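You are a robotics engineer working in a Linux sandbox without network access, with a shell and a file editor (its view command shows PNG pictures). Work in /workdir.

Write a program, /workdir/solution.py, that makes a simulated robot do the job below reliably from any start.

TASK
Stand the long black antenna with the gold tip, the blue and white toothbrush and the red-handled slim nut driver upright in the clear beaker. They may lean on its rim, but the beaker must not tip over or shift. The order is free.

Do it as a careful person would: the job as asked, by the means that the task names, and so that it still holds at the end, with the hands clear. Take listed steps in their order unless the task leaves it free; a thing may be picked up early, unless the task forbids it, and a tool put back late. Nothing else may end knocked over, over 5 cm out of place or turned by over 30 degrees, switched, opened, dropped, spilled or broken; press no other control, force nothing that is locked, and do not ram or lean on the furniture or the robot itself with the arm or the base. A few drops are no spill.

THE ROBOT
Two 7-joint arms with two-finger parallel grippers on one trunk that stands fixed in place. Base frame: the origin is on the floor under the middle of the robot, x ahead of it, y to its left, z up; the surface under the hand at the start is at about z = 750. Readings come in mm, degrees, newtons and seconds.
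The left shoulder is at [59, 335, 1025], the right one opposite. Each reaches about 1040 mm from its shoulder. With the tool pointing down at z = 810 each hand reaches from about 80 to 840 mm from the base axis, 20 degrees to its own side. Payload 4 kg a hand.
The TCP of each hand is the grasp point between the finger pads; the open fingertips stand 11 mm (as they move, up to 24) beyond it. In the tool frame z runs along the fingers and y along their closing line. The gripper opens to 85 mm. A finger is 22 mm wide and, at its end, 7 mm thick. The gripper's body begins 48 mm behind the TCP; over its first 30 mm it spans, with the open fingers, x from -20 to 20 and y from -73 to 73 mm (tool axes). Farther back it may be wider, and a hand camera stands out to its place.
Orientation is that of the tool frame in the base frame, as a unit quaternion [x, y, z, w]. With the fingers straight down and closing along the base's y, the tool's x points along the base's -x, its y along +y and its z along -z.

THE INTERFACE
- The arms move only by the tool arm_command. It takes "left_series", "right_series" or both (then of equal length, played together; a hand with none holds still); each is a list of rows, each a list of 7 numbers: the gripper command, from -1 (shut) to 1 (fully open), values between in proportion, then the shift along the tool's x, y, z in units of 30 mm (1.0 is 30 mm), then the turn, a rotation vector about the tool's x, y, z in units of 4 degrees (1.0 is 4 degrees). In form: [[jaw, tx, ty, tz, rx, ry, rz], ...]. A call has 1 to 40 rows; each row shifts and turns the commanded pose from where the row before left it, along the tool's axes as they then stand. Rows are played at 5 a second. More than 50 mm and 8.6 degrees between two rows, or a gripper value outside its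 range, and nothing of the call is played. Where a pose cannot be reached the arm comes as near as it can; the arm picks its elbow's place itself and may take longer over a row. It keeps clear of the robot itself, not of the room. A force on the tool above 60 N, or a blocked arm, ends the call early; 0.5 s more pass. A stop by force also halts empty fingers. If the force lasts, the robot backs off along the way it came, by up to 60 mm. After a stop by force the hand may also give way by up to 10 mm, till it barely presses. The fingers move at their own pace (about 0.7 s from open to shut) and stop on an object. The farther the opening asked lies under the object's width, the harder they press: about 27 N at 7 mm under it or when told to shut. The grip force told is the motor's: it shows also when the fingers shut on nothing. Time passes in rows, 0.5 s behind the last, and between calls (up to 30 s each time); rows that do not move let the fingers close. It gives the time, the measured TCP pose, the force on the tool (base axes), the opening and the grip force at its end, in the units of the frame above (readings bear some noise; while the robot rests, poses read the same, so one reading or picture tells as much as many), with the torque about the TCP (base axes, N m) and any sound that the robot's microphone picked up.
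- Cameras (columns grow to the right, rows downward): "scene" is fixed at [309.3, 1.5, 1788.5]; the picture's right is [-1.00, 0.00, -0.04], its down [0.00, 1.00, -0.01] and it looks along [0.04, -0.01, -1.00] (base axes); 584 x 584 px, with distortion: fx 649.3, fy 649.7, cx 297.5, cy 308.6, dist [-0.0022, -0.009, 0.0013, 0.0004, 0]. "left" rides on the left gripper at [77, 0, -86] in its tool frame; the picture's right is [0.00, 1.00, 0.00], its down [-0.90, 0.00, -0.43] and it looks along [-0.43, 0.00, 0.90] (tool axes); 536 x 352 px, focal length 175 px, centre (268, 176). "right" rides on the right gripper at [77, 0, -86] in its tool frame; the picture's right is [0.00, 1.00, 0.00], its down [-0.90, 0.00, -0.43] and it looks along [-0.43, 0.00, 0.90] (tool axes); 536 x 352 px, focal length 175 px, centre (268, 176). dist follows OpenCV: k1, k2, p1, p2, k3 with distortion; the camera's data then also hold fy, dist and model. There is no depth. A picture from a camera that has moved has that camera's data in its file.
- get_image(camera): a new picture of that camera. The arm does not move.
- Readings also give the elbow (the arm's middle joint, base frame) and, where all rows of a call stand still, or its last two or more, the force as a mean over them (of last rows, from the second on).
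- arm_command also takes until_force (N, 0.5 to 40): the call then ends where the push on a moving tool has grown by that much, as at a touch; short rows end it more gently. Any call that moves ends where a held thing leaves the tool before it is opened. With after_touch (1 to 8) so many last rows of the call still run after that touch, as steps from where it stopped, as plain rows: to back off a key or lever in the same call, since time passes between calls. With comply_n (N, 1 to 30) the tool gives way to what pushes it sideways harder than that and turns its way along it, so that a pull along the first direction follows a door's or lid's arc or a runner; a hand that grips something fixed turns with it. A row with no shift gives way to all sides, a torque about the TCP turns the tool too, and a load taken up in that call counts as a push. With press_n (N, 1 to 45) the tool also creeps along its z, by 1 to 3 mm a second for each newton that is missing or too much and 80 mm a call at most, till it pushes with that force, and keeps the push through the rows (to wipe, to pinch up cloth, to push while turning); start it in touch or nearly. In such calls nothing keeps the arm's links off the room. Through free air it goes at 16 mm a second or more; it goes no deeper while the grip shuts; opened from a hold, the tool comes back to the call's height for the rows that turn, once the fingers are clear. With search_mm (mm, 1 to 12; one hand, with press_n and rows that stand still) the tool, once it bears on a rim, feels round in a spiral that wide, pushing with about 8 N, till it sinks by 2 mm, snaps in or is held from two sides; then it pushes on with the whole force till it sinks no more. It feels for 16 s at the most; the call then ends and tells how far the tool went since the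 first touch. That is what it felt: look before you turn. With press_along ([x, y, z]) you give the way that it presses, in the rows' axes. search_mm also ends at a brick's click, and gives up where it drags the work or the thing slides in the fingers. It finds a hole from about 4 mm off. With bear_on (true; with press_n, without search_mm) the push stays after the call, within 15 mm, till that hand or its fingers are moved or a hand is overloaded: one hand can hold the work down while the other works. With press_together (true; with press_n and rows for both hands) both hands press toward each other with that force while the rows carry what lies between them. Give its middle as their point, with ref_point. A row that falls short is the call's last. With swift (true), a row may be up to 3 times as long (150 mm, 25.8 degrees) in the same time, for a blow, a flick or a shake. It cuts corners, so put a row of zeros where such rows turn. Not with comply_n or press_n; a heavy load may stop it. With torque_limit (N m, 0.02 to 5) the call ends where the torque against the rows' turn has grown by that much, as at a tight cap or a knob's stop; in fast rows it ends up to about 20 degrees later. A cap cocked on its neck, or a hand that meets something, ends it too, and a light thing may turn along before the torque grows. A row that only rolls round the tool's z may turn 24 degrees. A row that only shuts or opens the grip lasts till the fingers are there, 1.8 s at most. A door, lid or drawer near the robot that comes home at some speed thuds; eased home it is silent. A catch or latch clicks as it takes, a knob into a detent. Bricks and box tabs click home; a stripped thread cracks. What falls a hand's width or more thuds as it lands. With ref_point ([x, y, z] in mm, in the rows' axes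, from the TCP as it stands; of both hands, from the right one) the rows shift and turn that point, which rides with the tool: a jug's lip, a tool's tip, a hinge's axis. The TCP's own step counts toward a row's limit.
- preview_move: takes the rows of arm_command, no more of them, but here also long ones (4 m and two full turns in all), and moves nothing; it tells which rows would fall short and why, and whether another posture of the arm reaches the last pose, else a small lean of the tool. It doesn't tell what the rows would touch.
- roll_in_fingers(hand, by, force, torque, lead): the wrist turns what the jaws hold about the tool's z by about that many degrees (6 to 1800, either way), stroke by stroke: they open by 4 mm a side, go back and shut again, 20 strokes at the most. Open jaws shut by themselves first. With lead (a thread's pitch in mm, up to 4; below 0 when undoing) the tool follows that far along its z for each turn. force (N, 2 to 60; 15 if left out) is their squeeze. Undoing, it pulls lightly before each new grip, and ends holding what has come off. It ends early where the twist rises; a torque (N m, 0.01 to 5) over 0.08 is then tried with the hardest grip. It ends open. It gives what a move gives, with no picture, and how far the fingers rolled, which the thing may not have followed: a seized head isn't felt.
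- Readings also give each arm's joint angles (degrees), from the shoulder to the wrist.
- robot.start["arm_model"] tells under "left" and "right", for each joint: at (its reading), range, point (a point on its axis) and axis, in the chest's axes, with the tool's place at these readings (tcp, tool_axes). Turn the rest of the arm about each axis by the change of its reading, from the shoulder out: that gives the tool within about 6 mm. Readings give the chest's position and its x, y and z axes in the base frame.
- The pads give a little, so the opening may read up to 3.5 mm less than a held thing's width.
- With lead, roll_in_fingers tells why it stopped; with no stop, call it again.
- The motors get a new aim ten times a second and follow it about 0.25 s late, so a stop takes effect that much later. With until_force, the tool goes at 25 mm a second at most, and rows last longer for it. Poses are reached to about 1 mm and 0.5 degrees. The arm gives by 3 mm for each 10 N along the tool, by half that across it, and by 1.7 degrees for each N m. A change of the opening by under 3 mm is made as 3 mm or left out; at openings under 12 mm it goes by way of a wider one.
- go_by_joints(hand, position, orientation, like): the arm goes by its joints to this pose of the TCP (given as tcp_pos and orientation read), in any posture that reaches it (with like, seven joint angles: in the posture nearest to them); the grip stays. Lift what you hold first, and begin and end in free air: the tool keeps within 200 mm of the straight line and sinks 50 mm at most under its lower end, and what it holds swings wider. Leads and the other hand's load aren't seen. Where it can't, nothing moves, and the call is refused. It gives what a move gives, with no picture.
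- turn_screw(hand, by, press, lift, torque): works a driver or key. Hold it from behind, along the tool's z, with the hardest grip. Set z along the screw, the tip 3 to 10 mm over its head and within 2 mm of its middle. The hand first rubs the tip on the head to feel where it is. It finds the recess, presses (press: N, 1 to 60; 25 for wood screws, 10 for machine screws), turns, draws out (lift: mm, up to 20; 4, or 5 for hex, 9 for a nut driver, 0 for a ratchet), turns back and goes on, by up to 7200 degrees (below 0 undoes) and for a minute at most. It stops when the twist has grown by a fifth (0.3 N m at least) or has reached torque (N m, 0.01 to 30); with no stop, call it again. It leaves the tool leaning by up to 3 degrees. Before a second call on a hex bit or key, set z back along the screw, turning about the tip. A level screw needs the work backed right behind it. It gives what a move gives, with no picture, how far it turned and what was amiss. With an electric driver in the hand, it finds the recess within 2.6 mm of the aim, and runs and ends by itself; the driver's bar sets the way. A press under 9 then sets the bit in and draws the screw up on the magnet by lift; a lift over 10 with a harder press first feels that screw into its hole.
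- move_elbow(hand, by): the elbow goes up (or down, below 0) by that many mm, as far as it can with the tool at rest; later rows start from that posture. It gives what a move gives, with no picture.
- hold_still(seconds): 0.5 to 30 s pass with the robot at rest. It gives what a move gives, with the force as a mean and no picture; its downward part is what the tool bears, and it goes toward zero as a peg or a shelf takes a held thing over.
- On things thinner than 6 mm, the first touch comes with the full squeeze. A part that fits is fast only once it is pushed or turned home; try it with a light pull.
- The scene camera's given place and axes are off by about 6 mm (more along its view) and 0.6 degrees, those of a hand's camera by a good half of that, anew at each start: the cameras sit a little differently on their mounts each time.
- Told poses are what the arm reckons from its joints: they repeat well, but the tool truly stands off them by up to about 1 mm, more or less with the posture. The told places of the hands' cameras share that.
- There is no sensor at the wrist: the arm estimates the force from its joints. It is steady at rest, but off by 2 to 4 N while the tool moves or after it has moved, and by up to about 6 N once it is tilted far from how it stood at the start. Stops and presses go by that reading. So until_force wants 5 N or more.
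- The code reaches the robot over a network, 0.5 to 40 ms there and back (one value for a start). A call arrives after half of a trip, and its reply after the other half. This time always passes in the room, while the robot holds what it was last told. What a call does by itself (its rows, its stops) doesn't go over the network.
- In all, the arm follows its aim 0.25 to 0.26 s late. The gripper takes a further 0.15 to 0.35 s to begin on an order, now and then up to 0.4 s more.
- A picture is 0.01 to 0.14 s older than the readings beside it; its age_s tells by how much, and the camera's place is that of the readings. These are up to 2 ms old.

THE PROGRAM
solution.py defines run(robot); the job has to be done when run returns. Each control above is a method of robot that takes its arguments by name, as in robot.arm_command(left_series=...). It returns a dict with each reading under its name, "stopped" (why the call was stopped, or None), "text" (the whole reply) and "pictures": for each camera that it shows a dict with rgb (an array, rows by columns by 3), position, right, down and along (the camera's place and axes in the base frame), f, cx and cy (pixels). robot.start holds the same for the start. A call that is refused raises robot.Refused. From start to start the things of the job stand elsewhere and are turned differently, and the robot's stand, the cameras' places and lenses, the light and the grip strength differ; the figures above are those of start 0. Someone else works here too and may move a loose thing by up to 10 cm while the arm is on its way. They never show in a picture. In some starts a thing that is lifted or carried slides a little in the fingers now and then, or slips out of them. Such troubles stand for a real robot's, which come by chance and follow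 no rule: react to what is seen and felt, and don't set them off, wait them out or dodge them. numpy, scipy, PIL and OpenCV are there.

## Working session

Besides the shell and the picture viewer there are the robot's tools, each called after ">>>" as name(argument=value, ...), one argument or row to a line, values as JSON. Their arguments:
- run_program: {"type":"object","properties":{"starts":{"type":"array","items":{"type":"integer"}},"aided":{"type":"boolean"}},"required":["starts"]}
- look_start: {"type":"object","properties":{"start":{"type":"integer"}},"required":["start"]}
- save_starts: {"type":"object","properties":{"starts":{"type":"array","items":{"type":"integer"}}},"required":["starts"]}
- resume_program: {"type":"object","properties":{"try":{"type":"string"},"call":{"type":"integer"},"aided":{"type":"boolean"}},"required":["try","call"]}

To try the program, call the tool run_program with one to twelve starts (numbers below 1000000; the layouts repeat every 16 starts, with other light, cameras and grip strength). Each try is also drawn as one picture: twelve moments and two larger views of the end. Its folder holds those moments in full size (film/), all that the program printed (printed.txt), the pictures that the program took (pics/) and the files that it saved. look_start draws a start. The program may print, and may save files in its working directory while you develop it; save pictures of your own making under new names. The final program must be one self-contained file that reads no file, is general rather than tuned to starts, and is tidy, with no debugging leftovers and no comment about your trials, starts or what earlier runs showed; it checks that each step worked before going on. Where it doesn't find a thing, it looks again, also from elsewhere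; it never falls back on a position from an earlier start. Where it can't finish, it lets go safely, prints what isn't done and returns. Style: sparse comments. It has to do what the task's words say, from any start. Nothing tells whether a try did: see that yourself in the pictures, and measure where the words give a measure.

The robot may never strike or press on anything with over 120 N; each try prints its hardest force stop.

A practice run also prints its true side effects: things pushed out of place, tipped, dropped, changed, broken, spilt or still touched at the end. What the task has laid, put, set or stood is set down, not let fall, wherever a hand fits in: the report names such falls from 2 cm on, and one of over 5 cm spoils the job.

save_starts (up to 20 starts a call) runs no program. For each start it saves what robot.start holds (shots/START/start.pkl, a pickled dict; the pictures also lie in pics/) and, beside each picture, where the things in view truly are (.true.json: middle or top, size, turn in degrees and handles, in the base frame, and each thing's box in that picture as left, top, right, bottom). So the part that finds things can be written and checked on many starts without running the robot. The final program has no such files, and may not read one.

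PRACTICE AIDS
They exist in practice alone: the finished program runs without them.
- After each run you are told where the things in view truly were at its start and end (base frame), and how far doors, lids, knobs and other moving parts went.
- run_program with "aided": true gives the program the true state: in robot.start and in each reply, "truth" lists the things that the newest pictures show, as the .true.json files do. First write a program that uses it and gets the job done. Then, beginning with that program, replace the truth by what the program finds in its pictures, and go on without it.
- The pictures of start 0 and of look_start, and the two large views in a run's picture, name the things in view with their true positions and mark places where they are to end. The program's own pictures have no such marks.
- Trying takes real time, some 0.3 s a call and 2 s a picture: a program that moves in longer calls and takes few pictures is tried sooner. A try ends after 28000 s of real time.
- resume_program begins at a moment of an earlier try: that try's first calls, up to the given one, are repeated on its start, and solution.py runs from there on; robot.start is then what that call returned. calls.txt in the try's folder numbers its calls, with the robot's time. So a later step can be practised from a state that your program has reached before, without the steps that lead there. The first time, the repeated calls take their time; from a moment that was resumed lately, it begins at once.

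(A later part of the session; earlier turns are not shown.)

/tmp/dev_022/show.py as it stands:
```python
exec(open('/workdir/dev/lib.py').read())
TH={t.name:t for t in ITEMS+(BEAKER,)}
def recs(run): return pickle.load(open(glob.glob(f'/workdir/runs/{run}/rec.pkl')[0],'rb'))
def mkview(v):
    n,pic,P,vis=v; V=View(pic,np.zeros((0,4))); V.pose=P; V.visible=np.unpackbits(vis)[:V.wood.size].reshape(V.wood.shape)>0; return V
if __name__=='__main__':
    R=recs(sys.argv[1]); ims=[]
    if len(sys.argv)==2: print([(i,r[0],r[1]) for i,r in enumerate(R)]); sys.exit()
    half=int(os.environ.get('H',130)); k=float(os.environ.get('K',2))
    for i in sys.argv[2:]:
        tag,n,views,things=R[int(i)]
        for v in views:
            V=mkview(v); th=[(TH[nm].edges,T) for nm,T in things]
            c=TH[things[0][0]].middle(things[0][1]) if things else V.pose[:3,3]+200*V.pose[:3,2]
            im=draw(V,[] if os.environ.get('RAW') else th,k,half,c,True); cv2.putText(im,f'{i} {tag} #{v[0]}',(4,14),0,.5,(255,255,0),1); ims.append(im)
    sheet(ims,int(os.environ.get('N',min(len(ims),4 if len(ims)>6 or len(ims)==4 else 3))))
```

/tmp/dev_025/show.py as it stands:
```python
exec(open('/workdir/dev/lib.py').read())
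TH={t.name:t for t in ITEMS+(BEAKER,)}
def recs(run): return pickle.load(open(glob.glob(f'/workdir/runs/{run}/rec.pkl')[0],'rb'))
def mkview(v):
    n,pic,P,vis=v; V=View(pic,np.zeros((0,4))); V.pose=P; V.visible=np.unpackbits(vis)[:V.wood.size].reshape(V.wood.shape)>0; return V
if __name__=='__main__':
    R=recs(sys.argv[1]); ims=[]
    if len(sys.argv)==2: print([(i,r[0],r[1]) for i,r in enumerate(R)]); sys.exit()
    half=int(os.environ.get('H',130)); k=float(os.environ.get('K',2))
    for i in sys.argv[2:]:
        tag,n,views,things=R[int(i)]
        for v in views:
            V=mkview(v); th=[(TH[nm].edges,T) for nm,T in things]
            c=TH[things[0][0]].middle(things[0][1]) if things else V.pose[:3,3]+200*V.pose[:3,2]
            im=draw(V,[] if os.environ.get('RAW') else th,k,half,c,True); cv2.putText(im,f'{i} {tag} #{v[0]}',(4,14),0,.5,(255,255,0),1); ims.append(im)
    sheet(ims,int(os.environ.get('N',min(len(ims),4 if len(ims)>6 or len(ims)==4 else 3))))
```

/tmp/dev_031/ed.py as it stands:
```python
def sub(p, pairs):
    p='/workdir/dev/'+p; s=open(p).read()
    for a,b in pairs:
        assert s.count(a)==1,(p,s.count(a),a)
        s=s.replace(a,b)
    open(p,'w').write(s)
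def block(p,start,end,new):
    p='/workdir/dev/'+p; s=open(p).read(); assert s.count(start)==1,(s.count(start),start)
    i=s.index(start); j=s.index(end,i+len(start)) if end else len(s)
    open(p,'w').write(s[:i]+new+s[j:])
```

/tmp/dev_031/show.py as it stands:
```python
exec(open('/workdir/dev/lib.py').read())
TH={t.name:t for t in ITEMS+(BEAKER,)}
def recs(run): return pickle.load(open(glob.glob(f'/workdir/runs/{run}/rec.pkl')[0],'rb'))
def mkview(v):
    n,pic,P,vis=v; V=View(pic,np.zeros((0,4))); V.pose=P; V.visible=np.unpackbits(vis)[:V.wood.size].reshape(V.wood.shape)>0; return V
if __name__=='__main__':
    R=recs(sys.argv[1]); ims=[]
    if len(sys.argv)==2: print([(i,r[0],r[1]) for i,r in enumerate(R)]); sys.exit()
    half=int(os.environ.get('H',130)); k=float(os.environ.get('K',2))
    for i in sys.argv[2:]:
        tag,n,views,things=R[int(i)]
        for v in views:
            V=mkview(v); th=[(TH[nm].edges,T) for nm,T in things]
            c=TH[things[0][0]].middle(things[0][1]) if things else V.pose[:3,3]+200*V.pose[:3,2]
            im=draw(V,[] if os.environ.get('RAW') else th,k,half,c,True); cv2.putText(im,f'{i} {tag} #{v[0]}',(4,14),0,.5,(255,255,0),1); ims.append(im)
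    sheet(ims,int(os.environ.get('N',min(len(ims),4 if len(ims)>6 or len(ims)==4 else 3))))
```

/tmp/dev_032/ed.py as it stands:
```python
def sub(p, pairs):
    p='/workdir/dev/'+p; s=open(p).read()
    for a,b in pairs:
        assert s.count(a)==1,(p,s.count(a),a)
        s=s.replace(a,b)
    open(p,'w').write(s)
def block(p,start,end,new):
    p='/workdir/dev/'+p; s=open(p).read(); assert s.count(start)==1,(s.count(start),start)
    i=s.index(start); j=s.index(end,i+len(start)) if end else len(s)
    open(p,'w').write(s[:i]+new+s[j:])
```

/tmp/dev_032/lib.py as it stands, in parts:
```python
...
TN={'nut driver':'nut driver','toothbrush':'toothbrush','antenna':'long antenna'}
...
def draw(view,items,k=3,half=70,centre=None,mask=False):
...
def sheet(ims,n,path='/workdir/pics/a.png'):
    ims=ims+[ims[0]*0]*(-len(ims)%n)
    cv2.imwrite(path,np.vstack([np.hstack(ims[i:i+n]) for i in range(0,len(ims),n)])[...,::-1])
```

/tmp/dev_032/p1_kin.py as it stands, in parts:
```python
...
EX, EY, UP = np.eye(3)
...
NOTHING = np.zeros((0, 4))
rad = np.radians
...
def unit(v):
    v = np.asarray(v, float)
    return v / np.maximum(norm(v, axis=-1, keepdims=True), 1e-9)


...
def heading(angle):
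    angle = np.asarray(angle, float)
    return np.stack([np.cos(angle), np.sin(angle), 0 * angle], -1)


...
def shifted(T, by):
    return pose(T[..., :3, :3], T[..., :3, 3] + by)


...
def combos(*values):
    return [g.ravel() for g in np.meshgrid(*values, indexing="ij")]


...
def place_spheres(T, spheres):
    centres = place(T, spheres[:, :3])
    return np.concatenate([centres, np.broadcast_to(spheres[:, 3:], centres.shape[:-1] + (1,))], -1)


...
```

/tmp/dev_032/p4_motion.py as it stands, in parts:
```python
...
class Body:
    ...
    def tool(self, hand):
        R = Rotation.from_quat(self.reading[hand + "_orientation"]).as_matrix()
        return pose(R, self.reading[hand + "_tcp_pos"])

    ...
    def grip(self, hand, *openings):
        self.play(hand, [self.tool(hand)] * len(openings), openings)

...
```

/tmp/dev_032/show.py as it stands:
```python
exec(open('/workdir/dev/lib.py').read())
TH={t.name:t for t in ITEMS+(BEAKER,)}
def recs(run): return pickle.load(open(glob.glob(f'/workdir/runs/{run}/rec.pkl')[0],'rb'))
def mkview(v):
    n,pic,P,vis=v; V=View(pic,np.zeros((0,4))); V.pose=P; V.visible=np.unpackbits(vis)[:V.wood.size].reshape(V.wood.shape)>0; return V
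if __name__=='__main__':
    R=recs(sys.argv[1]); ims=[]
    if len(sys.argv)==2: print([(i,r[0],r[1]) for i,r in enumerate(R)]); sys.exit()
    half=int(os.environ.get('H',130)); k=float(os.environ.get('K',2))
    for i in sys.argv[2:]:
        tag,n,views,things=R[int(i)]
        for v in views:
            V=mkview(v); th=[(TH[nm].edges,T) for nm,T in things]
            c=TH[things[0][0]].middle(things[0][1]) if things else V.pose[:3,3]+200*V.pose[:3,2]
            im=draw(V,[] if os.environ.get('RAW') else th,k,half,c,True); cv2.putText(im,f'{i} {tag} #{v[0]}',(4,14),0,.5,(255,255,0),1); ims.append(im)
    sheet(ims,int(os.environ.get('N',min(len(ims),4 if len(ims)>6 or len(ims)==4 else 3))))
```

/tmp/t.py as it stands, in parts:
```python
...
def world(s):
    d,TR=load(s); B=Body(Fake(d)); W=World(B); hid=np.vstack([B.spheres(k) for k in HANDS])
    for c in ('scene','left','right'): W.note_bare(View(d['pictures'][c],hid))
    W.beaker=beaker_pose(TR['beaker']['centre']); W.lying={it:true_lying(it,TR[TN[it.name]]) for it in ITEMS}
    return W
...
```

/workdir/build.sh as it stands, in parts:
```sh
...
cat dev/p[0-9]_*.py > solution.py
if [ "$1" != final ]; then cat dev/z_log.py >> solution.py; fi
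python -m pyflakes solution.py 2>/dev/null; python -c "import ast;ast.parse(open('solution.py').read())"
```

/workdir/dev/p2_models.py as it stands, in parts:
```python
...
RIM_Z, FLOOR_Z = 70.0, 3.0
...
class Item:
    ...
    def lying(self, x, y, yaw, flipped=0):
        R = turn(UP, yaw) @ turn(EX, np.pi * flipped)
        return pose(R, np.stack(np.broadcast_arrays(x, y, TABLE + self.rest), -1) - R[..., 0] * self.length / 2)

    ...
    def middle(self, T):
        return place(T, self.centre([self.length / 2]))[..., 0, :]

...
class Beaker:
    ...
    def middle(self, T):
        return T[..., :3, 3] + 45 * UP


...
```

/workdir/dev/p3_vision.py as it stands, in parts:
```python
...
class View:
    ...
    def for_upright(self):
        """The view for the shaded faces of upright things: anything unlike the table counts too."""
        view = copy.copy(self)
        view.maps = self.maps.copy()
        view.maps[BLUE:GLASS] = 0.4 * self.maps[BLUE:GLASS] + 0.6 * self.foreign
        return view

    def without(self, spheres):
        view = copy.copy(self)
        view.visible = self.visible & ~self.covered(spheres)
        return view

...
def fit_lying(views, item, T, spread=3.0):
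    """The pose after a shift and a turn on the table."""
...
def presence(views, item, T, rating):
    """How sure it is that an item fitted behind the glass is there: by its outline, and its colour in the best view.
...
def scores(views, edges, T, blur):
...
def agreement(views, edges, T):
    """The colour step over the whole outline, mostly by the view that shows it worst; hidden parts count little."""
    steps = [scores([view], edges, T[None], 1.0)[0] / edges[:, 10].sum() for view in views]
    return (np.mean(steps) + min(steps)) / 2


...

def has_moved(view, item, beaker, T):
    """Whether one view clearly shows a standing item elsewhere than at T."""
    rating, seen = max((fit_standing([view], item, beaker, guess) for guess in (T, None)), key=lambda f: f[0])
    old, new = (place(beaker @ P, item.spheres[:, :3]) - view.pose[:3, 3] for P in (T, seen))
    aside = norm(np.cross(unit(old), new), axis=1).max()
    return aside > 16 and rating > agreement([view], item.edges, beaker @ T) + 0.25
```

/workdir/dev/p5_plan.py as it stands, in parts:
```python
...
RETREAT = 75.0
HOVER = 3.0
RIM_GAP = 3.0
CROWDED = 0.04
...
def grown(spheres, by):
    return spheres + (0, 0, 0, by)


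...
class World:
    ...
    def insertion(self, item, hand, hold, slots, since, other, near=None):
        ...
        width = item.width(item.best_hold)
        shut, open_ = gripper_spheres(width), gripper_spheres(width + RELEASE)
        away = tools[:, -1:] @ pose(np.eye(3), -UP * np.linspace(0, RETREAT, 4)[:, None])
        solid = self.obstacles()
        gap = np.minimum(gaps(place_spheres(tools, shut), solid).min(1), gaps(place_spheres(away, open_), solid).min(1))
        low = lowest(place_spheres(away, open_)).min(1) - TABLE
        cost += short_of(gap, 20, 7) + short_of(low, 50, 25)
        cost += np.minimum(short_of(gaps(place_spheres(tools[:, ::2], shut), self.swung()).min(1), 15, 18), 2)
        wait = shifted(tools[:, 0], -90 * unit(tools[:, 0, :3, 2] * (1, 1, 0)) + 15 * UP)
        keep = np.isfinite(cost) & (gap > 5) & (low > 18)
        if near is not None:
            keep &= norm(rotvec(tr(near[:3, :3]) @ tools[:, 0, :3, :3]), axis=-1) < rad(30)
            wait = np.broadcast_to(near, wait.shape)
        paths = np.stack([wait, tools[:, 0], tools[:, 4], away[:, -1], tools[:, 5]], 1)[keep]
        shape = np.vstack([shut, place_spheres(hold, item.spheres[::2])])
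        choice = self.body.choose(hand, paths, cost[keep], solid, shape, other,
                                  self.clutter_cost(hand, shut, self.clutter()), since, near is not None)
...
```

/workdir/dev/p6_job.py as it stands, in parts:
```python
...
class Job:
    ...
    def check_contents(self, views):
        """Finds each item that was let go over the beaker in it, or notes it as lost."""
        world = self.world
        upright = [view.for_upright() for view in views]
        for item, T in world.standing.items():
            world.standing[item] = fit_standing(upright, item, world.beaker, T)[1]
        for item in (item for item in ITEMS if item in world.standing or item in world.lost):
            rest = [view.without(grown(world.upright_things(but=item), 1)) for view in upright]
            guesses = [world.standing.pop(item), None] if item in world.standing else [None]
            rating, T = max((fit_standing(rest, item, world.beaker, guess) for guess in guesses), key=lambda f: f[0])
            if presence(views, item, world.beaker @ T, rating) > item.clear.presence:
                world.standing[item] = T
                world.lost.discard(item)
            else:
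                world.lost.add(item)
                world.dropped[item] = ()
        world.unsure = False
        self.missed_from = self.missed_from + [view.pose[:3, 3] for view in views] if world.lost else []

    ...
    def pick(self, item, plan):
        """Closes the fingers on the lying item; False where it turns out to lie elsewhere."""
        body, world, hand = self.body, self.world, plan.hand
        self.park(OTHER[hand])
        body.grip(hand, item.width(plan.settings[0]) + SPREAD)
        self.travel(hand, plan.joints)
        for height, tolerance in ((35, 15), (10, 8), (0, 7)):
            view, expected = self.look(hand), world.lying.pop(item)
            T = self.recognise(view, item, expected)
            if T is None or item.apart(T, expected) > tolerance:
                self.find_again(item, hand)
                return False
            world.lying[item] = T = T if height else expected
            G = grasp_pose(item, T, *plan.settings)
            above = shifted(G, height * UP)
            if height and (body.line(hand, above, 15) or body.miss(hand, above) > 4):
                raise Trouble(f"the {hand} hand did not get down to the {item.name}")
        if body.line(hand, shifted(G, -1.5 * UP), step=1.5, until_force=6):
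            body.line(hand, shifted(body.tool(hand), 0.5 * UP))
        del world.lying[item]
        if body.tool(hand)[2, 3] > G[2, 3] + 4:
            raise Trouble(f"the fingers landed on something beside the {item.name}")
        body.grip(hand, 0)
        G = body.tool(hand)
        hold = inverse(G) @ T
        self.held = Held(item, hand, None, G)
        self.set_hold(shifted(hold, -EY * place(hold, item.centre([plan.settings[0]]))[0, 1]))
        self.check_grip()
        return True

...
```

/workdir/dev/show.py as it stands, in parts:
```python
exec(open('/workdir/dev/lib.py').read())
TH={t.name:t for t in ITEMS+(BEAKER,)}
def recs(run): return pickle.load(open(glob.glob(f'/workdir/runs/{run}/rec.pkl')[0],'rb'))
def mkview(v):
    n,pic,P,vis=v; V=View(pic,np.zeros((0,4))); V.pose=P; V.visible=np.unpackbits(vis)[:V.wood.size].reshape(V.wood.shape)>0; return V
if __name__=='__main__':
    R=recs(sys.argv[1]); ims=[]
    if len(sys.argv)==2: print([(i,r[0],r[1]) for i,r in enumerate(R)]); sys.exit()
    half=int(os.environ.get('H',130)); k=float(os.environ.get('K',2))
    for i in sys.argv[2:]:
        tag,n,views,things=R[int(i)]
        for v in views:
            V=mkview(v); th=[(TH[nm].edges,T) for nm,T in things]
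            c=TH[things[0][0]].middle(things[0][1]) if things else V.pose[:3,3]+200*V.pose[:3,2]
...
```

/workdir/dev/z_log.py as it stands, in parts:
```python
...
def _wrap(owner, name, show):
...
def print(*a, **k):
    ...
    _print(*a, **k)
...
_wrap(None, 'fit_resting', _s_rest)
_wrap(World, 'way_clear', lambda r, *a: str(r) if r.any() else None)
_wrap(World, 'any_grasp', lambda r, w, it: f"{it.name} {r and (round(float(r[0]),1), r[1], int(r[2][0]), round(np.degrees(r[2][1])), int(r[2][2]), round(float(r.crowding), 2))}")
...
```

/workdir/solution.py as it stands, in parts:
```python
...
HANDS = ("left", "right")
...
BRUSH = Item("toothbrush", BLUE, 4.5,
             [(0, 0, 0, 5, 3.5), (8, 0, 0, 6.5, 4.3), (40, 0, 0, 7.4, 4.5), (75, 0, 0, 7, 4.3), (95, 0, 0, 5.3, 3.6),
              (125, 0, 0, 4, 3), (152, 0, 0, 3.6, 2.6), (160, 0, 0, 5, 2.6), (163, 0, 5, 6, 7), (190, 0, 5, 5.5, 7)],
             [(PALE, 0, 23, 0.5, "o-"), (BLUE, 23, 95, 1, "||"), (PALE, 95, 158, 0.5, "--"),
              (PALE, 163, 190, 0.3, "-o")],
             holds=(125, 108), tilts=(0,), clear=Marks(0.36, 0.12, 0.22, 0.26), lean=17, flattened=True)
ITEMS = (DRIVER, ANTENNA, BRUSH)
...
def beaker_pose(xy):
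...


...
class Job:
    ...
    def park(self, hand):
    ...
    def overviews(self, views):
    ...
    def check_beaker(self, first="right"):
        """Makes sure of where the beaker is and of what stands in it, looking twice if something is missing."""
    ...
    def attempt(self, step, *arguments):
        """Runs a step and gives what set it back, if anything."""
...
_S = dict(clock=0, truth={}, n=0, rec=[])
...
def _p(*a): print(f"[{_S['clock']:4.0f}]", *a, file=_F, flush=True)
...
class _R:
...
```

```bash
cd /workdir && tail -60 runs/035_start339/log.txt | cut -c1-220
```

```text
[ 283] fit_standing nut driver global=True q0.42 mid[ 522.4 -444.5  830.3] foot[21.8  5.7  4.8] lean14.4@-129  (0.5s #126)
[ 283] fit_held antenna wide=False q0.54 0.52 ev7.1 d[-0.1  0.   0.2] r[-2.7 -0.   0.2] mid[ 525.9 -420.1  902.5] foot[ 522.9 -423.6  799.6] lean1.7@51  (0.1s #126)
[ 283] check_hold True beaker [ 513.  -435.1] w7.1  (0.6s #126)
[ 292] lower True foot[8.6 9.5 3.4] lean9.4@52 want foot[ 8.6 10.3  6.6] lean9.2@50 F[5.8, -0.2, 0.8] (3.0s #129)
[ 333] fit_beaker check_beaker [ 512.6 -435.3] q0.41 (0.1s #150)
[ 333] fit_standing nut driver global=True q0.26 mid[ 522.1 -445.8  831.1] foot[  7.8 -11.3   3.2] lean1.2@27  (0.8s #150)
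[ 333] presence nut driver True 0.51 q0.26 (2.1s #150)
[ 333] fit_standing antenna global=True q0.47 mid[ 534.2 -408.3  854.9] foot[10.6 11.2  3.6] lean9.7@56  (1.6s #150)
[ 333] presence antenna True 0.72 q0.47 (4.1s #150)
[ 333] check_contents 
      IN nut driver foot[  7.8 -11.3   3.2] lean1.2@27 mid[ 522.1 -445.8  831.1] 
      IN antenna foot[10.5 11.2  3.6] lean9.7@56 mid[ 534.1 -408.3  854.8]  lost=[] (9.1s #150)
[ 333] check_beaker beaker [ 512.8 -435.2]  (10.4s #150)
[ 333] arrange {'nut driver': -30, 'antenna': 55, 'toothbrush': -160} (2.6s #150)
[ 333] plan toothbrush (3.9, 'left', 125, 0, -1) (4.4s #150)
[ 360] recognise toothbrush [610.2 -68.  754.5] yaw130 q0.64 e0.55  (0.0s #155)
[ 362] recognise toothbrush [610.1 -67.6 754.5] yaw130 q0.64 e0.51  (0.0s #157)
[ 363] recognise toothbrush [609.8 -67.9 754.5] yaw129 q0.61 e0.41  (0.0s #159)
[ 367] pick toothbrush True w9.9 F28.0 z24.0 (0.4s #161)
[ 371] insertion near=False 3.4 foot[-5.5  5.9  6.9] lean16.3@-145 (0.6s #163)
[ 374]   STOP 164 go_by_joints stopped (left hand): the held thing left the tool; the commanded pose is no | None
[ 374] SLIP toothbrush mid [589. -40. 890.] axis [-0.5  0.9  0. ]
[ 374] PRINT Setback: the toothbrush is not in the fingers
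[ 410] fit_beaker check_beaker [ 512.5 -435.2] q0.42 (0.1s #183)
[ 410] fit_standing nut driver global=True q0.25 mid[ 521.8 -445.5  831.1] foot[  7.7 -11.4   3.2] lean1.3@36  (0.9s #183)
[ 410] presence nut driver True 0.50 q0.25 (2.4s #183)
[ 410] fit_standing antenna global=True q0.50 mid[ 533.6 -408.4  854.8] foot[ 9.4 11.7  3.6] lean9.7@53  (1.3s #183)
[ 410] presence antenna True 0.75 q0.50 (4.0s #183)
[ 410] fit_standing toothbrush global=True q0.12 mid[ 537.  -413.1  847.4] foot[20.2  8.1  3.5] lean8.8@74  (1.0s #183)
[ 410] presence toothbrush False 0.12 q0.12 (2.9s #183)
[ 410] check_contents 
      IN nut driver foot[  7.7 -11.3   3.2] lean1.4@30 mid[ 522.  -445.6  831.2] 
      IN antenna foot[ 9.4 11.7  3.6] lean9.7@53 mid[ 533.6 -408.4  854.8]  lost=['toothbrush'] (12.9s #183)
[ 410] check_beaker beaker [ 512.7 -435.2]  (14.1s #183)
[ 450] recognise toothbrush [583.4 -29.8 754.5] yaw119 q0.57 e0.48  (1.2s #198)
[ 458] fit_resting toothbrush q0.51 flat0.43 ends[[628.0, -112.0, 758.0], [539.0, 56.0, 760.0]]  (1.2s #201)
[ 458] arrange {'nut driver': -50, 'antenna': 35, 'toothbrush': -180} (2.5s #201)
[ 458] plan toothbrush (4.3, 'right', 125, 0, -1) (4.3s #201)
[ 475] recognise toothbrush [585.2 -29.7 754.5] yaw119 q0.58 e0.39  (0.0s #207)
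[ 477] recognise toothbrush [585.6 -31.3 754.5] yaw119 q0.59 e0.46  (0.0s #209)
[ 479] recognise toothbrush [585.4 -31.5 754.5] yaw119 q0.60 e0.50  (0.0s #211)
[ 483] pick toothbrush True w10.3 F28.0 z25.1 (0.4s #213)
[ 486] insertion near=False 3.9 foot[-5.2  0.   6.8] lean13.7@180 (0.6s #215)
[ 502]   STOP 222 go_by_joints stopped (right hand): the held thing left the tool; the commanded pose is n | None
[ 502] SLIP toothbrush mid [ 458. -311.  943.] axis [ 0.  -0.1  1. ]
[ 502] PRINT Setback: the toothbrush is not in the fingers
[ 534] fit_beaker check_beaker [ 512.4 -435.5] q0.45 (0.1s #240)
[ 534] fit_standing nut driver global=True q0.28 mid[ 522.6 -448.8  831.2] foot[ 11.8 -10.5   3.3] lean2.6@-121  (0.8s #240)
[ 534] presence nut driver True 0.53 q0.28 (2.1s #240)
[ 534] fit_standing antenna global=True q0.50 mid[ 532.6 -408.6  855. ] foot[10.8 11.2  3.6] lean9.2@61  (1.4s #240)
[ 534] presence antenna True 0.75 q0.50 (3.6s #240)
[ 534] fit_standing toothbrush global=True q0.14 mid[ 508.1 -401.8  839.5] foot[-17.5  -6.6   4.4] lean26.4@72  (0.9s #240)
[ 534] presence toothbrush True 0.37 q0.14 (3.0s #240)
[ 534] check_contents 
      IN nut driver foot[ 11.8 -10.5   3.3] lean2.6@-121 mid[ 522.6 -448.8  831.2] 
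      IN antenna foot[10.8 11.2  3.6] lean9.2@61 mid[ 532.6 -408.6  855. ] 
      IN toothbrush foot[-17.5  -6.6   4.4] lean26.4@72 mid[ 508.1 -401.8  839.5]  lost=[] (12.2s #240)
[ 534] check_beaker beaker [ 512.5 -435.4]  (13.7s #240)
[ 558] PRINT All three stand in the beaker.
[ 558] end calls 246 cpu 131
```

```bash
cd /workdir/dev && python3 show.py 035_start339 | tail -c 600; H=130 K=2.4 RAW=1 python3 - <<'E'
import os,sys
__name__='x'
exec(open('show.py').read())
R=recs('035_start339')
print(len(R), R[-1][0], R[-1][1])
tag,n,views,things=R[-1]
ims=[]
for raw in (1,0):
  for v in views:
    V=mkview(v); th=[(TH[nm].edges,T) for nm,T in things]
    ims.append(draw(V,[] if raw else th,2.4,130,np.array([513,-435,820.]),True))
sheet(ims,2)
E
```

```text
[(0, 'recog', 10), (1, 'survey', 24), (2, 'recog', 27), (3, 'recog', 38), (4, 'recog', 41), (5, 'recog', 52), (6, 'recog', 54), (7, 'recog', 56), (8, 'held', 69), (9, 'held', 71), (10, 'held', 74), (11, 'survey', 100), (12, 'recog', 105), (13, 'recog', 107), (14, 'recog', 109), (15, 'held', 121), (16, 'held', 123), (17, 'held', 126), (18, 'survey', 150), (19, 'recog', 155), (20, 'recog', 157), (21, 'recog', 159), (22, 'survey', 183), (23, 'recog', 198), (24, 'rest', 201), (25, 'recog', 207), (26, 'recog', 209), (27, 'recog', 211), (28, 'survey', 240)]
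29 survey 240
```

View /workdir/pics/a.png

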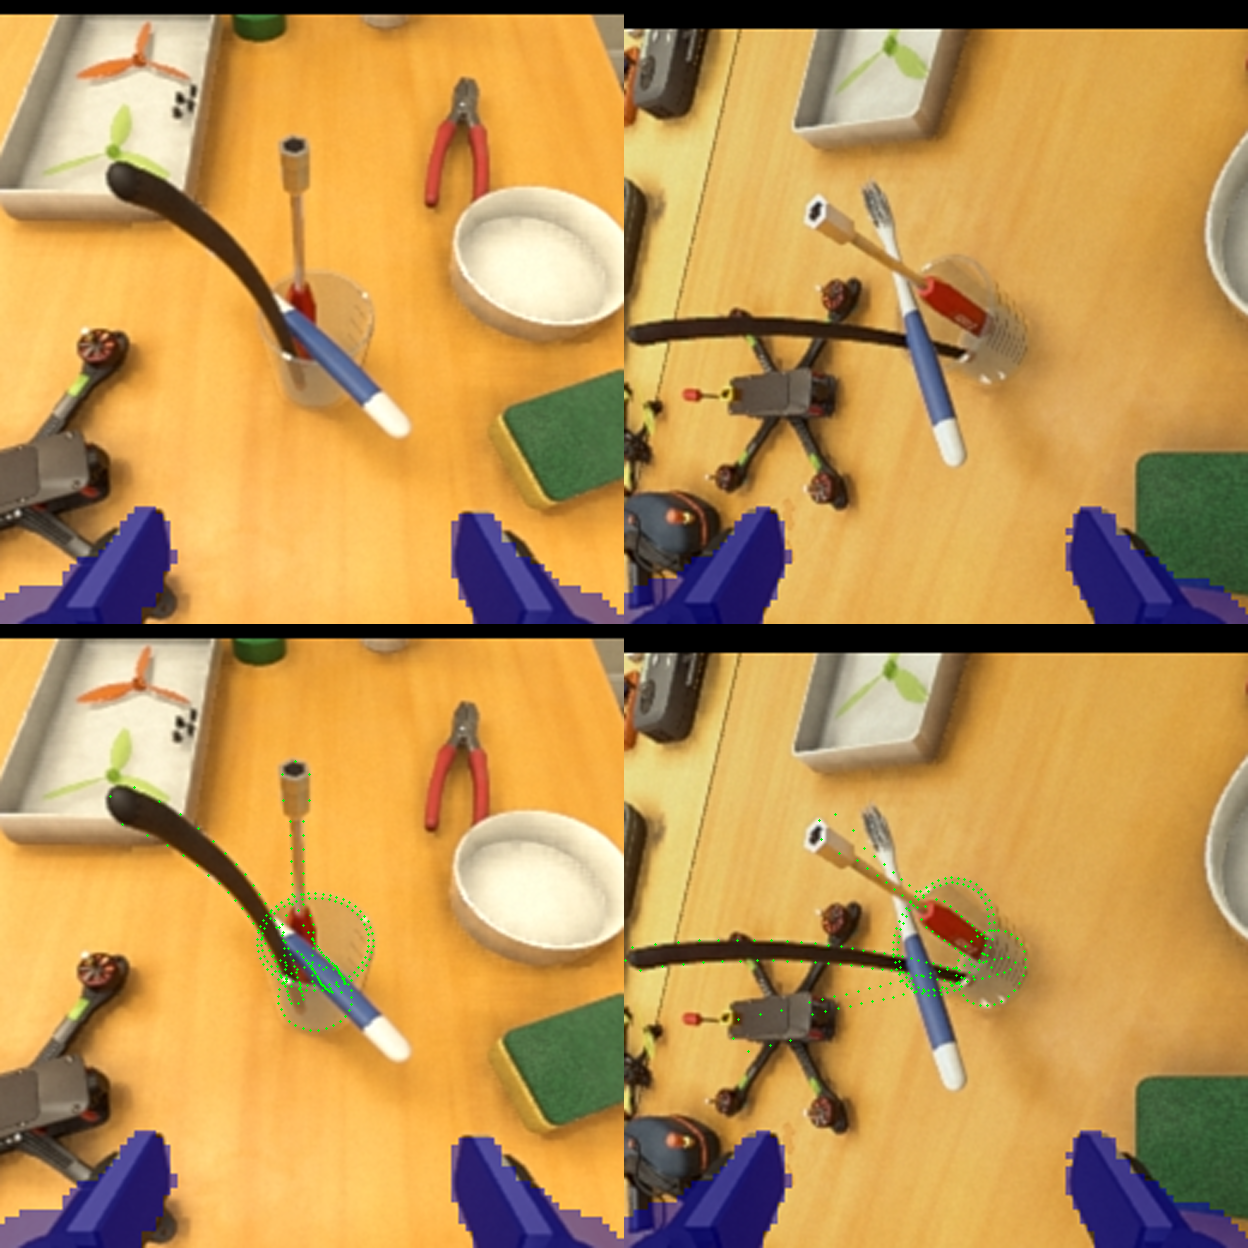

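```bash
cd /workdir && for it in toothbrush "nut driver" antenna; do echo $it; grep -h "presence $it True" runs/03[0-5]_*/log.txt runs/02[5-9]_*/log.txt | sed -E 's/.* q([0-9.-]+) .*/\1/' | sort -n | head -24 | tr '\n' ' '; echo; done; grep -n "" runs/035_start351/log.txt | sed -n 20,75p | cut -c1-230
```

```text
toothbrush
0.14 0.14 0.16 0.16 0.17 0.18 0.19 0.19 0.19 0.19 0.19 0.20 0.21 0.21 0.21 0.21 0.22 0.23 0.23 0.23 0.23 0.23 0.23 0.24 
nut driver
0.11 0.12 0.13 0.13 0.15 0.15 0.15 0.17 0.17 0.17 0.17 0.17 0.18 0.18 0.18 0.18 0.18 0.18 0.18 0.19 0.19 0.19 0.20 0.20 
antenna
0.22 0.30 0.31 0.32 0.32 0.33 0.34 0.35 0.36 0.37 0.37 0.39 0.40 0.41 0.41 0.42 0.43 0.43 0.44 0.44 0.44 0.45 0.45 0.45 
20:[ 157] fit_held nut driver wide=False q0.33 0.26 ev2.0 d[ 1.5  0.  -1. ] r[ 0.  -1.6  0.1] mid[301.6 -63.4 921.1] foot[300.6 -64.9 843.2] lean1.3@57  (0.1s #68)
21:[ 157] check_hold True beaker [308.4 -47.2] w5.6  (1.0s #68)
22:[ 162] fit_beaker check_hold [309.9 -46.7] q0.41 (0.0s #71)
23:[ 162] fit_held nut driver wide=False q0.36 0.34 ev1.8 d[ 2.7 -0.   0.4] r[ 0.  -0.2 -0. ] mid[303.2 -60.4 880. ] foot[303.  -60.7 802. ] lean0.2@68  (0.0s #71)
24:[ 162] check_hold True beaker [308.4 -47.2] w5.6  (0.3s #71)
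25:[ 170]   STOP 74 arm_command stopped in row 8 (left hand): the force on the tool changed by as much as w | None
26:[ 171] lower True foot[ -4.  -13.5   4.3] lean1.7@-121 want foot[ -4.7 -12.9   6.3] lean2.0@-110 F[-2.7, -3.2, -1.5] (1.3s #75)
27:[ 223] fit_beaker check_beaker [308.7 -47.1] q0.45 (0.1s #100)
28:[ 223] fit_standing nut driver global=True q0.27 mid[304.3 -59.2 831. ] foot[ -3.9 -11.9   3. ] lean0.2@-159  (0.7s #100)
29:[ 223] presence nut driver True 0.52 q0.27 (2.0s #100)
30:[ 223] check_contents 
31:      IN nut driver foot[ -3.9 -11.9   3. ] lean0.2@-159 mid[304.3 -59.2 831. ]  lost=[] (2.9s #100)
32:[ 223] check_beaker beaker [308.5 -47.1]  (6.0s #100)
33:[ 223] arrange {'nut driver': -110, 'antenna': -25, 'toothbrush': 120} (4.5s #100)
34:[ 223] plan antenna (4.2, 'left', 115, 0, -1) (3.3s #100)
35:[ 247] recognise antenna [597.8 110.7 754.5] yaw64 q0.68 e0.60  (0.0s #105)
36:[ 249] recognise antenna [597.2 111.1 754.5] yaw64 q0.61 e0.49  (0.0s #107)
37:[ 250] recognise antenna [597.3 110.9 754.5] yaw64 q0.53 e0.35  (0.0s #109)
38:[ 255] pick antenna True w7.2 F31.1 z24.1 (0.4s #111)
39:[ 258] insertion near=False 4.0 foot[13.2 -2.3  6.6] lean9.2@-10 (0.3s #113)
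40:[ 288] fit_beaker check_hold [294.8 -51.4] q0.40 (0.0s #127)
41:[ 288] check_hold False beaker [308.5 -47.1] w7.2  (0.1s #127)
42:[ 324] fit_beaker check_beaker [295.1 -51.8] q0.45 (0.1s #147)
43:[ 324] fit_standing nut driver global=True q0.29 mid[294.  -64.3 831.1] foot[ -0.7 -12.    3.1] lean0.4@-129  (0.9s #147)
44:[ 324] presence nut driver True 0.54 q0.29 (2.2s #147)
45:[ 324] check_contents 
46:      IN nut driver foot[ -0.7 -12.    3.1] lean0.4@-129 mid[294.  -64.3 831.1]  lost=[] (3.3s #147)
47:[ 324] check_beaker beaker [295.1 -51.8]  (6.6s #147)
48:[ 324] insertion near=False 4.7 foot[13.9 -1.2  6.6] lean9.6@-40 (0.3s #147)
49:[ 358] fit_beaker check_hold [294.1 -51.6] q0.56 (0.0s #161)
50:[ 358] fit_standing nut driver global=True q0.41 mid[294.2 -63.7 826. ] foot[-7.1 22.4  6.2] lean26.5@-80  (0.5s #161)
51:[ 358] fit_held antenna wide=False q0.35 0.03 ev4.0 d[5.3 0.7 3.5] r[-45.9 -18.2  -4.8] mid[388.5  -6.  964.7] foot[357.8 -17.1 867. ] lean19.0@22  (0.1s #161)
52:[ 358] fit_held antenna wide=True q0.67 0.03 ev8.8 d[-87.8 -13.8 -17.9] r[-96.  -29.7 -15. ] mid[359.1  -5.  872.8] foot[309.3 -13.8 783.1] lean30.3@10  (1.7s #161)
53:[ 358] check_hold True beaker [295.1 -51.8] w7.2  (2.3s #161)
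54:[ 364] insertion near=False 2.2 foot[14.1 -6.6  6.4] lean6.9@-25 (0.4s #162)
55:[ 390] fit_beaker check_hold [292.3 -53.1] q0.60 (0.0s #175)
56:[ 390] fit_standing nut driver global=True q0.35 mid[291.9 -66.1 828.6] foot[-22.2   5.4   5.5] lean20.6@-46  (0.5s #175)
57:[ 390] fit_held antenna wide=False q0.37 0.30 ev4.9 d[0.2 0.7 0.1] r[ 0.8  0.6 -0.7] mid[334.3  24.3 959.1] foot[333.7  25.6 856.1] lean0.7@9  (0.1s #175)
58:[ 390] check_hold True beaker [295.1 -51.8] w7.2  (2.4s #175)
59:[ 390] insertion near=True 1.9 foot[14.1 -6.6  6.4] lean6.9@-25 (0.3s #175)
60:[ 395] fit_beaker check_hold [291.8 -53.5] q0.62 (0.0s #177)
61:[ 395] fit_standing nut driver global=True q0.33 mid[293.8 -60.1 829.4] foot[-22.8   2.4   5.2] lean17.9@-26  (0.5s #177)
62:[ 395] fit_held antenna wide=False q0.27 0.24 ev3.6 d[ 2.3  0.8 -0.1] r[-0.4 -0.2 -0. ] mid[310.6 -63.3 946.3] foot[309.4 -61.9 843.3] lean1.1@2  (0.1s #177)
63:[ 395] check_hold True beaker [295.1 -51.8] w7.2  (2.3s #177)
64:[ 401] fit_beaker check_hold [292.3 -53.3] q0.63 (0.0s #180)
65:[ 401] fit_standing nut driver global=True q0.22 mid[290.9 -64.4 828.7] foot[-20.9   8.4   5.5] lean20.1@-51  (0.6s #180)
66:[ 401] fit_held antenna wide=False q0.25 0.22 ev2.1 d[ 1.6  0.9 -0. ] r[-0.8 -0.4 -0. ] mid[310.1 -61.2 903.4] foot[308.2 -58.3 800.5] lean1.7@-28  (0.1s #180)
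67:[ 401] check_hold True beaker [295.1 -51.8] w7.2  (0.8s #180)
68:[ 410] lower True foot[13.5 -6.1  2.7] lean7.0@-26 want foot[14.1 -6.6  6.4] lean6.9@-25 F[-2.5, -4.1, -1.4] (3.2s #183)
69:[ 455] fit_beaker check_beaker [294.6 -51.9] q0.55 (0.1s #202)
70:[ 455] fit_standing nut driver global=True q0.22 mid[294.4 -63.7 831.3] foot[  2.2 -15.7   3.4] lean3.4@125  (0.8s #202)
71:[ 455] presence nut driver True 0.47 q0.22 (2.1s #202)
72:[ 455] fit_standing antenna global=True q0.36 mid[308.2 -80.3 854.9] foot[ 12.6 -10.    3.6] lean9.5@-85  (1.3s #202)
73:[ 455] presence antenna True 0.61 q0.36 (3.6s #202)
74:[ 455] check_contents 
75:      IN nut driver foot[  2.1 -15.7   3.4] lean3.5@124 mid[294.3 -63.7 831.3] 
```

```bash
cd /workdir && cp -r dev /tmp/dev_035 && cd dev && python3 - <<'E'
exec(open('ed.py').read())
sub('p3_vision.py',[('''def has_moved(''','''def fit_across(views, item, beaker):
    """(rating, pose) of an item that lies across the beaker's rim."""
    along, aside, yaw, flip = combos(np.arange(-40, 41, 10), np.arange(-28, 29, 4), rad(np.arange(0, 360, 6)),
                                     [0, 1] if item.curved else [0])
    x, y, _ = (beaker[:3, 3] + heading(yaw) * along[:, None] + heading(yaw + np.pi / 2) * aside[:, None]).T
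    tries = shifted(item.lying(x, y, yaw, flip), RIM_Z * UP)
    order = np.argsort(-scores(views, item.edges[::2], tries, 2.0))
    found = [fit_lying(views, item, T, 4) for T in tries[order[:12:4]]]
    return max(((agreement(views, item.edges, T), T) for T in found), key=lambda f: f[0])


def has_moved(''')])
E
cat > /tmp/acr.py <<'E'
import os,sys
os.chdir('/workdir/dev')
__name__='x'
exec(open('show.py').read())
out=[]
for f in sorted(glob.glob('/workdir/runs/'+sys.argv[1]+'/rec.pkl')):
    run=f.split('/')[-2]
    for tag,n,views,things in recs(run):
        if tag!='survey' or len(things)<2: continue
        V=[mkview(v) for v in views]; up=[v.for_upright() for v in V]; B=things[-1][1]
        st={TH[nm]:T for nm,T in things[:-1]}
        for it,T in st.items():
            oth=np.vstack([NOTHING]+[place_spheres(P,o.spheres) for o,P in st.items() if o is not it])
            rest=[v.without(grown(oth,1)) for v in up]
            t=time.time(); lv,A=fit_across(rest,it,B); t=time.time()-t
            q=agreement(rest,it.edges,T)
            out.append((lv-q,lv,q,it.name,run,n,t,it.middle(A)))
out.sort(key=lambda r:-r[0])
print(len(out))
for r in out[:8]: print('%.2f lv%.2f q%.2f'%r[:3],*r[3:6],'%.1fs'%r[6],r[7])
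print('max level',[(nm,sorted([round(float(r[1]),2) for r in out if r[3]==nm])[-4:]) for nm in TN])
E
cd /workdir; export OMP_NUM_THREADS=1; (python3 /tmp/acr.py '035_*' > /tmp/a1.txt 2>&1 & python3 /tmp/acr.py '03[12]_*' > /tmp/a2.txt 2>&1; wait); cat /tmp/a1.txt /tmp/a2.txt
```

```text
73
0.18 lv0.32 q0.14 toothbrush 035_start339 240 0.3s [ 528.05 -430.42  824.5 ]
-0.04 lv0.09 q0.14 nut driver 035_start351 367 0.2s [299.25 -73.09 828.7 ]
-0.05 lv0.12 q0.16 toothbrush 035_start344 278 0.3s [ 619.46 -203.48  824.5 ]
-0.09 lv0.12 q0.21 nut driver 035_start356 393 0.3s [ 601.08 -133.1   828.7 ]
-0.10 lv0.13 q0.23 toothbrush 035_start355 329 0.3s [ 494.38 -444.28  824.5 ]
-0.11 lv0.11 q0.22 antenna 035_start351 367 0.4s [299.41 -94.59 824.5 ]
-0.11 lv0.12 q0.23 nut driver 035_start339 240 0.2s [ 523.58 -410.57  828.7 ]
-0.11 lv0.14 q0.25 toothbrush 035_start354 212 0.3s [402.94 -63.49 824.5 ]
max level [('nut driver', [0.11, 0.11, 0.12, 0.12]), ('toothbrush', [0.13, 0.13, 0.14, 0.32]), ('antenna', [0.19, 0.19, 0.2, 0.22])]
175
-0.07 lv0.07 q0.14 toothbrush 032_start350 296 0.2s [ 256.44 -225.81  824.5 ]
-0.07 lv0.10 q0.18 toothbrush 032_start344 487 0.2s [ 637.83 -188.59  824.5 ]
-0.08 lv0.08 q0.16 toothbrush 032_start345 229 0.2s [ 393.44 -221.22  824.5 ]
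-0.08 lv0.13 q0.21 nut driver 031_start334 443 0.2s [ 282.41 -196.95  828.7 ]
-0.08 lv0.07 q0.15 nut driver 032_start343 215 0.2s [ 309.39 -114.48  828.7 ]
-0.08 lv0.10 q0.19 toothbrush 032_start339 589 0.2s [ 526.33 -407.33  824.5 ]
-0.09 lv0.12 q0.20 toothbrush 031_start329 246 0.3s [ 403.68 -171.32  824.5 ]
-0.10 lv0.08 q0.19 nut driver 031_start329 246 0.3s [ 438.8  -210.58  828.7 ]
max level [('nut driver', [0.12, 0.12, 0.12, 0.13]), ('toothbrush', [0.14, 0.14, 0.14, 0.15]), ('antenna', [0.24, 0.24, 0.24, 0.24])]
```

```bash
cd /workdir/dev && python3 - <<'E'
exec(open('ed.py').read())
sub('p6_job.py',[('''            if presence(views, item, world.beaker @ T, rating) > item.clear.presence:
                world.standing[item] = T
''','''            level, across = fit_across(rest, item, world.beaker)
            if level > max(rating + 0.08, item.clear.presence):
                world.lost.add(item)
                world.lying[item], world.dropped[item] = across, views
            elif presence(views, item, world.beaker @ T, rating) > item.clear.presence:
                world.standing[item] = T
'''),
('''        """Finds each item that was let go over the beaker in it, or notes it as lost."""''',
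 '''        """Finds each item that was let go over the beaker in it or on its rim, or notes it as lost."""'''),
('''        body.grip(hand, 0)
        G = body.tool(hand)
''','''        body.grip(hand, 0)
        world.lost.discard(item)
        G = body.tool(hand)
''')])
sub('p5_plan.py',[('''-90 * unit(tools[:, 0, :3, 2] * (1, 1, 0)) + 15 * UP)''','''-STANDOFF * unit(tools[:, 0, :3, 2] * (1, 1, 0)) + 15 * UP)'''),
('''HOVER = 3.0
''','''STANDOFF = 130.0
HOVER = 3.0
''')])
sub('z_log.py',[("_wrap(World, 'way_clear'","_wrap(None, 'fit_across', lambda r, v, it, b: f'{it.name} {r[0]:.2f} {it.middle(r[1])}' if r[0] > it.clear.presence else None)\n_wrap(World, 'way_clear'")])
E
cd /workdir; cat build.sh; sed -n 215,228p runs/035_start339/calls.txt | cut -c1-120; ls runs/033_start344 runs/034_start344; grep -c "" dev/exp7.py; head -30 dev/exp7.py
```

```text
#!/bin/bash
cd /workdir
cat dev/p[0-9]_*.py > solution.py
if [ "$1" != final ]; then cat dev/z_log.py >> solution.py; fi
python -m pyflakes solution.py 2>/dev/null; python -c "import ast;ast.parse(open('solution.py').read())"
215 486.2 s arm_command
216 489.5 s go_by_joints
217 491.6 s go_by_joints
218 493.6 s go_by_joints
219 495.6 s go_by_joints
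220 497.7 s go_by_joints
221 499.9 s go_by_joints
222 501.8 s go_by_joints
223 503.1 s arm_command
224 504.8 s go_by_joints
225 506.2 s go_by_joints
226 507.7 s arm_command
227 507.8 s get_image
228 509.7 s go_by_joints
runs/033_start344:
calls.txt
film
film.png
pics
printed.txt
sheet.png
solution.py

runs/034_start344:
calls.txt
film
film.png
pics
printed.txt
sheet.png
solution.py
16

def run(robot):
    R=_R(robot); R.start=dict(robot.start)
    j=Job(R); w=j.world
    try:
        j.body.grip('left',85); j.body.grip('right',85)
        for h in HANDS: j.rise(h)
        w.beaker=beaker_pose(_B); w.lost=set(_LOST); w.unsure=True
        for v in next(iter(j.overviews(()))): pass
        j.check_beaker()
        for i in ITEMS:
            if i is not _ITEM and i in w.lost: w.lost.discard(i)
        j.attempt(j.advance,_ITEM)
        if _ITEM not in w.standing: j.attempt(j.advance,_ITEM)
    except Exception: _p(_tb.format_exc())
    _pickle.dump(_S['rec'], open('rec.pkl', 'wb'))
```

```bash
cd /workdir && ./build.sh && cat >> solution.py <<'E'

def run(robot):
    R=_R(robot); R.start=dict(robot.start)
    j=Job(R); w=j.world
    try:
        j.body.grip('left',85); j.body.grip('right',85)
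        w.beaker=beaker_pose((513,-435)); w.lost=set(ITEMS); w.unsure=True
        for v in next(iter(j.overviews(()))): pass
        j.check_beaker()
        for _ in range(6):
            if BRUSH not in w.standing or w.unsure: j.attempt(j.advance,BRUSH)
        for h in HANDS: j.park(h)
    except Exception: _p(_tb.format_exc())
    _pickle.dump(_S['rec'], open('rec.pkl', 'wb'))
E
```

```text
(no output)
```

>>> resume_program(
  try="035_start339",
  call=222,
  aided=true,
)

```text
start 339: the program ran to its end; ended at 618 s after 45 calls; force stops 0; side effects: brush is still touched; picture: runs/036_start339/film.png
truly, at the start (base frame, mm): toothbrush middle [609.0, -67.0, 758.0], turned 129.0 degrees; beaker middle [513.0, -434.0, 785.0], turned -4.0 degrees; nut driver middle [259.0, 21.0, 759.0], turned -83.0 degrees; long antenna middle [373.0, -132.0, 755.0], turned -22.0 degrees; sponge middle [340.0, -380.0, 766.0]; cleaning dish middle [340.0, -530.0, 763.0], turned 180.0 degrees; front right bare motor middle [612.0, -284.0, 771.0], turned to -0.0 degrees (shut 0.0, open 360.0); third head strap link middle [670.0, -90.0, 762.0], turned to -0.0 degrees (shut -60.0, open 60.0); front left bare motor middle [663.0, -442.0, 771.0], turned to 0.0 degrees (shut 0.0, open 360.0); fourth head strap link middle [691.0, -64.0, 762.0], turned to -0.0 degrees (shut -60.0, open 60.0)
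truly, at the end (base frame, mm): toothbrush middle [528.0, -430.0, 858.0], turned -49.0 degrees; beaker middle [513.0, -435.0, 785.0], turned -4.0 degrees; nut driver middle [522.0, -446.0, 831.0], turned 33.0 degrees; long antenna middle [543.0, -399.0, 854.0], turned -123.0 degrees; front left bare motor middle [663.0, -442.0, 771.0], turned to 0.0 degrees (shut 0.0, open 360.0); front right bare motor middle [612.0, -284.0, 771.0], turned to -0.0 degrees (shut 0.0, open 360.0); bare quadcopter middle [715.0, -338.0, 780.0], turned -162.0 degrees; cleaning dish middle [340.0, -530.0, 763.0], turned 180.0 degrees; anticlockwise spare propeller middle [700.0, -676.0, 758.0], turned -90.0 degrees; sponge middle [340.0, -380.0, 766.0]; rear left bare motor middle [806.0, -396.0, 771.0], turned to 0.0 degrees (shut 0.0, open 360.0); pliers middle [372.0, -680.0, 758.0], turned -100.0 degrees; propeller tray middle [700.0, -730.0, 765.0], turned 180.0 degrees; rear right bare motor middle [754.0, -238.0, 771.0], turned to -0.0 degrees (shut 0.0, open 360.0); first head strap link middle [709.0, -134.0, 762.0], turned to -0.0 degrees (shut -60.0, open 60.0); second head strap link middle [683.0, -119.0, 762.0], turned to -0.0 degrees (shut -60.0, open 60.0)
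truly, parts that move: front right bare motor turns from 0 (shut) to 360 (open) degrees: -0 at the start, -0 to -0 on the way, -0 at the end; third head strap link turns from -60 (shut) to 60 (open) degrees: -0 at the start, -0 to -0 on the way, -0 at the end; front left bare motor turns from 0 (shut) to 360 (open) degrees: 0 at the start, 0 to 0 on the way, 0 at the end; fourth head strap link turns from -60 (shut) to 60 (open) degrees: -0 at the start, -0 to -0 on the way, -0 at the end; rear right bare motor turns from 0 (shut) to 360 (open) degrees: -0 at the start, -0 to -0 on the way, -0 at the end; rear left bare motor turns from 0 (shut) to 360 (open) degrees: 0 at the start, 0 to 0 on the way, 0 at the end; second head strap link turns from -60 (shut) to 60 (open) degrees: -0 at the start, -0 to -0 on the way, -0 at the end; first head strap link turns from -60 (shut) to 60 (open) degrees: -0 at the start, -0 to -0 on the way, -0 at the end
Setback: no free way for the right arm
Setback: no free way for the right arm
Setback: no free way for the right arm
Setback: no free way for the right arm
Setback: no free way for the right arm
Setback: no free way for the right arm
```

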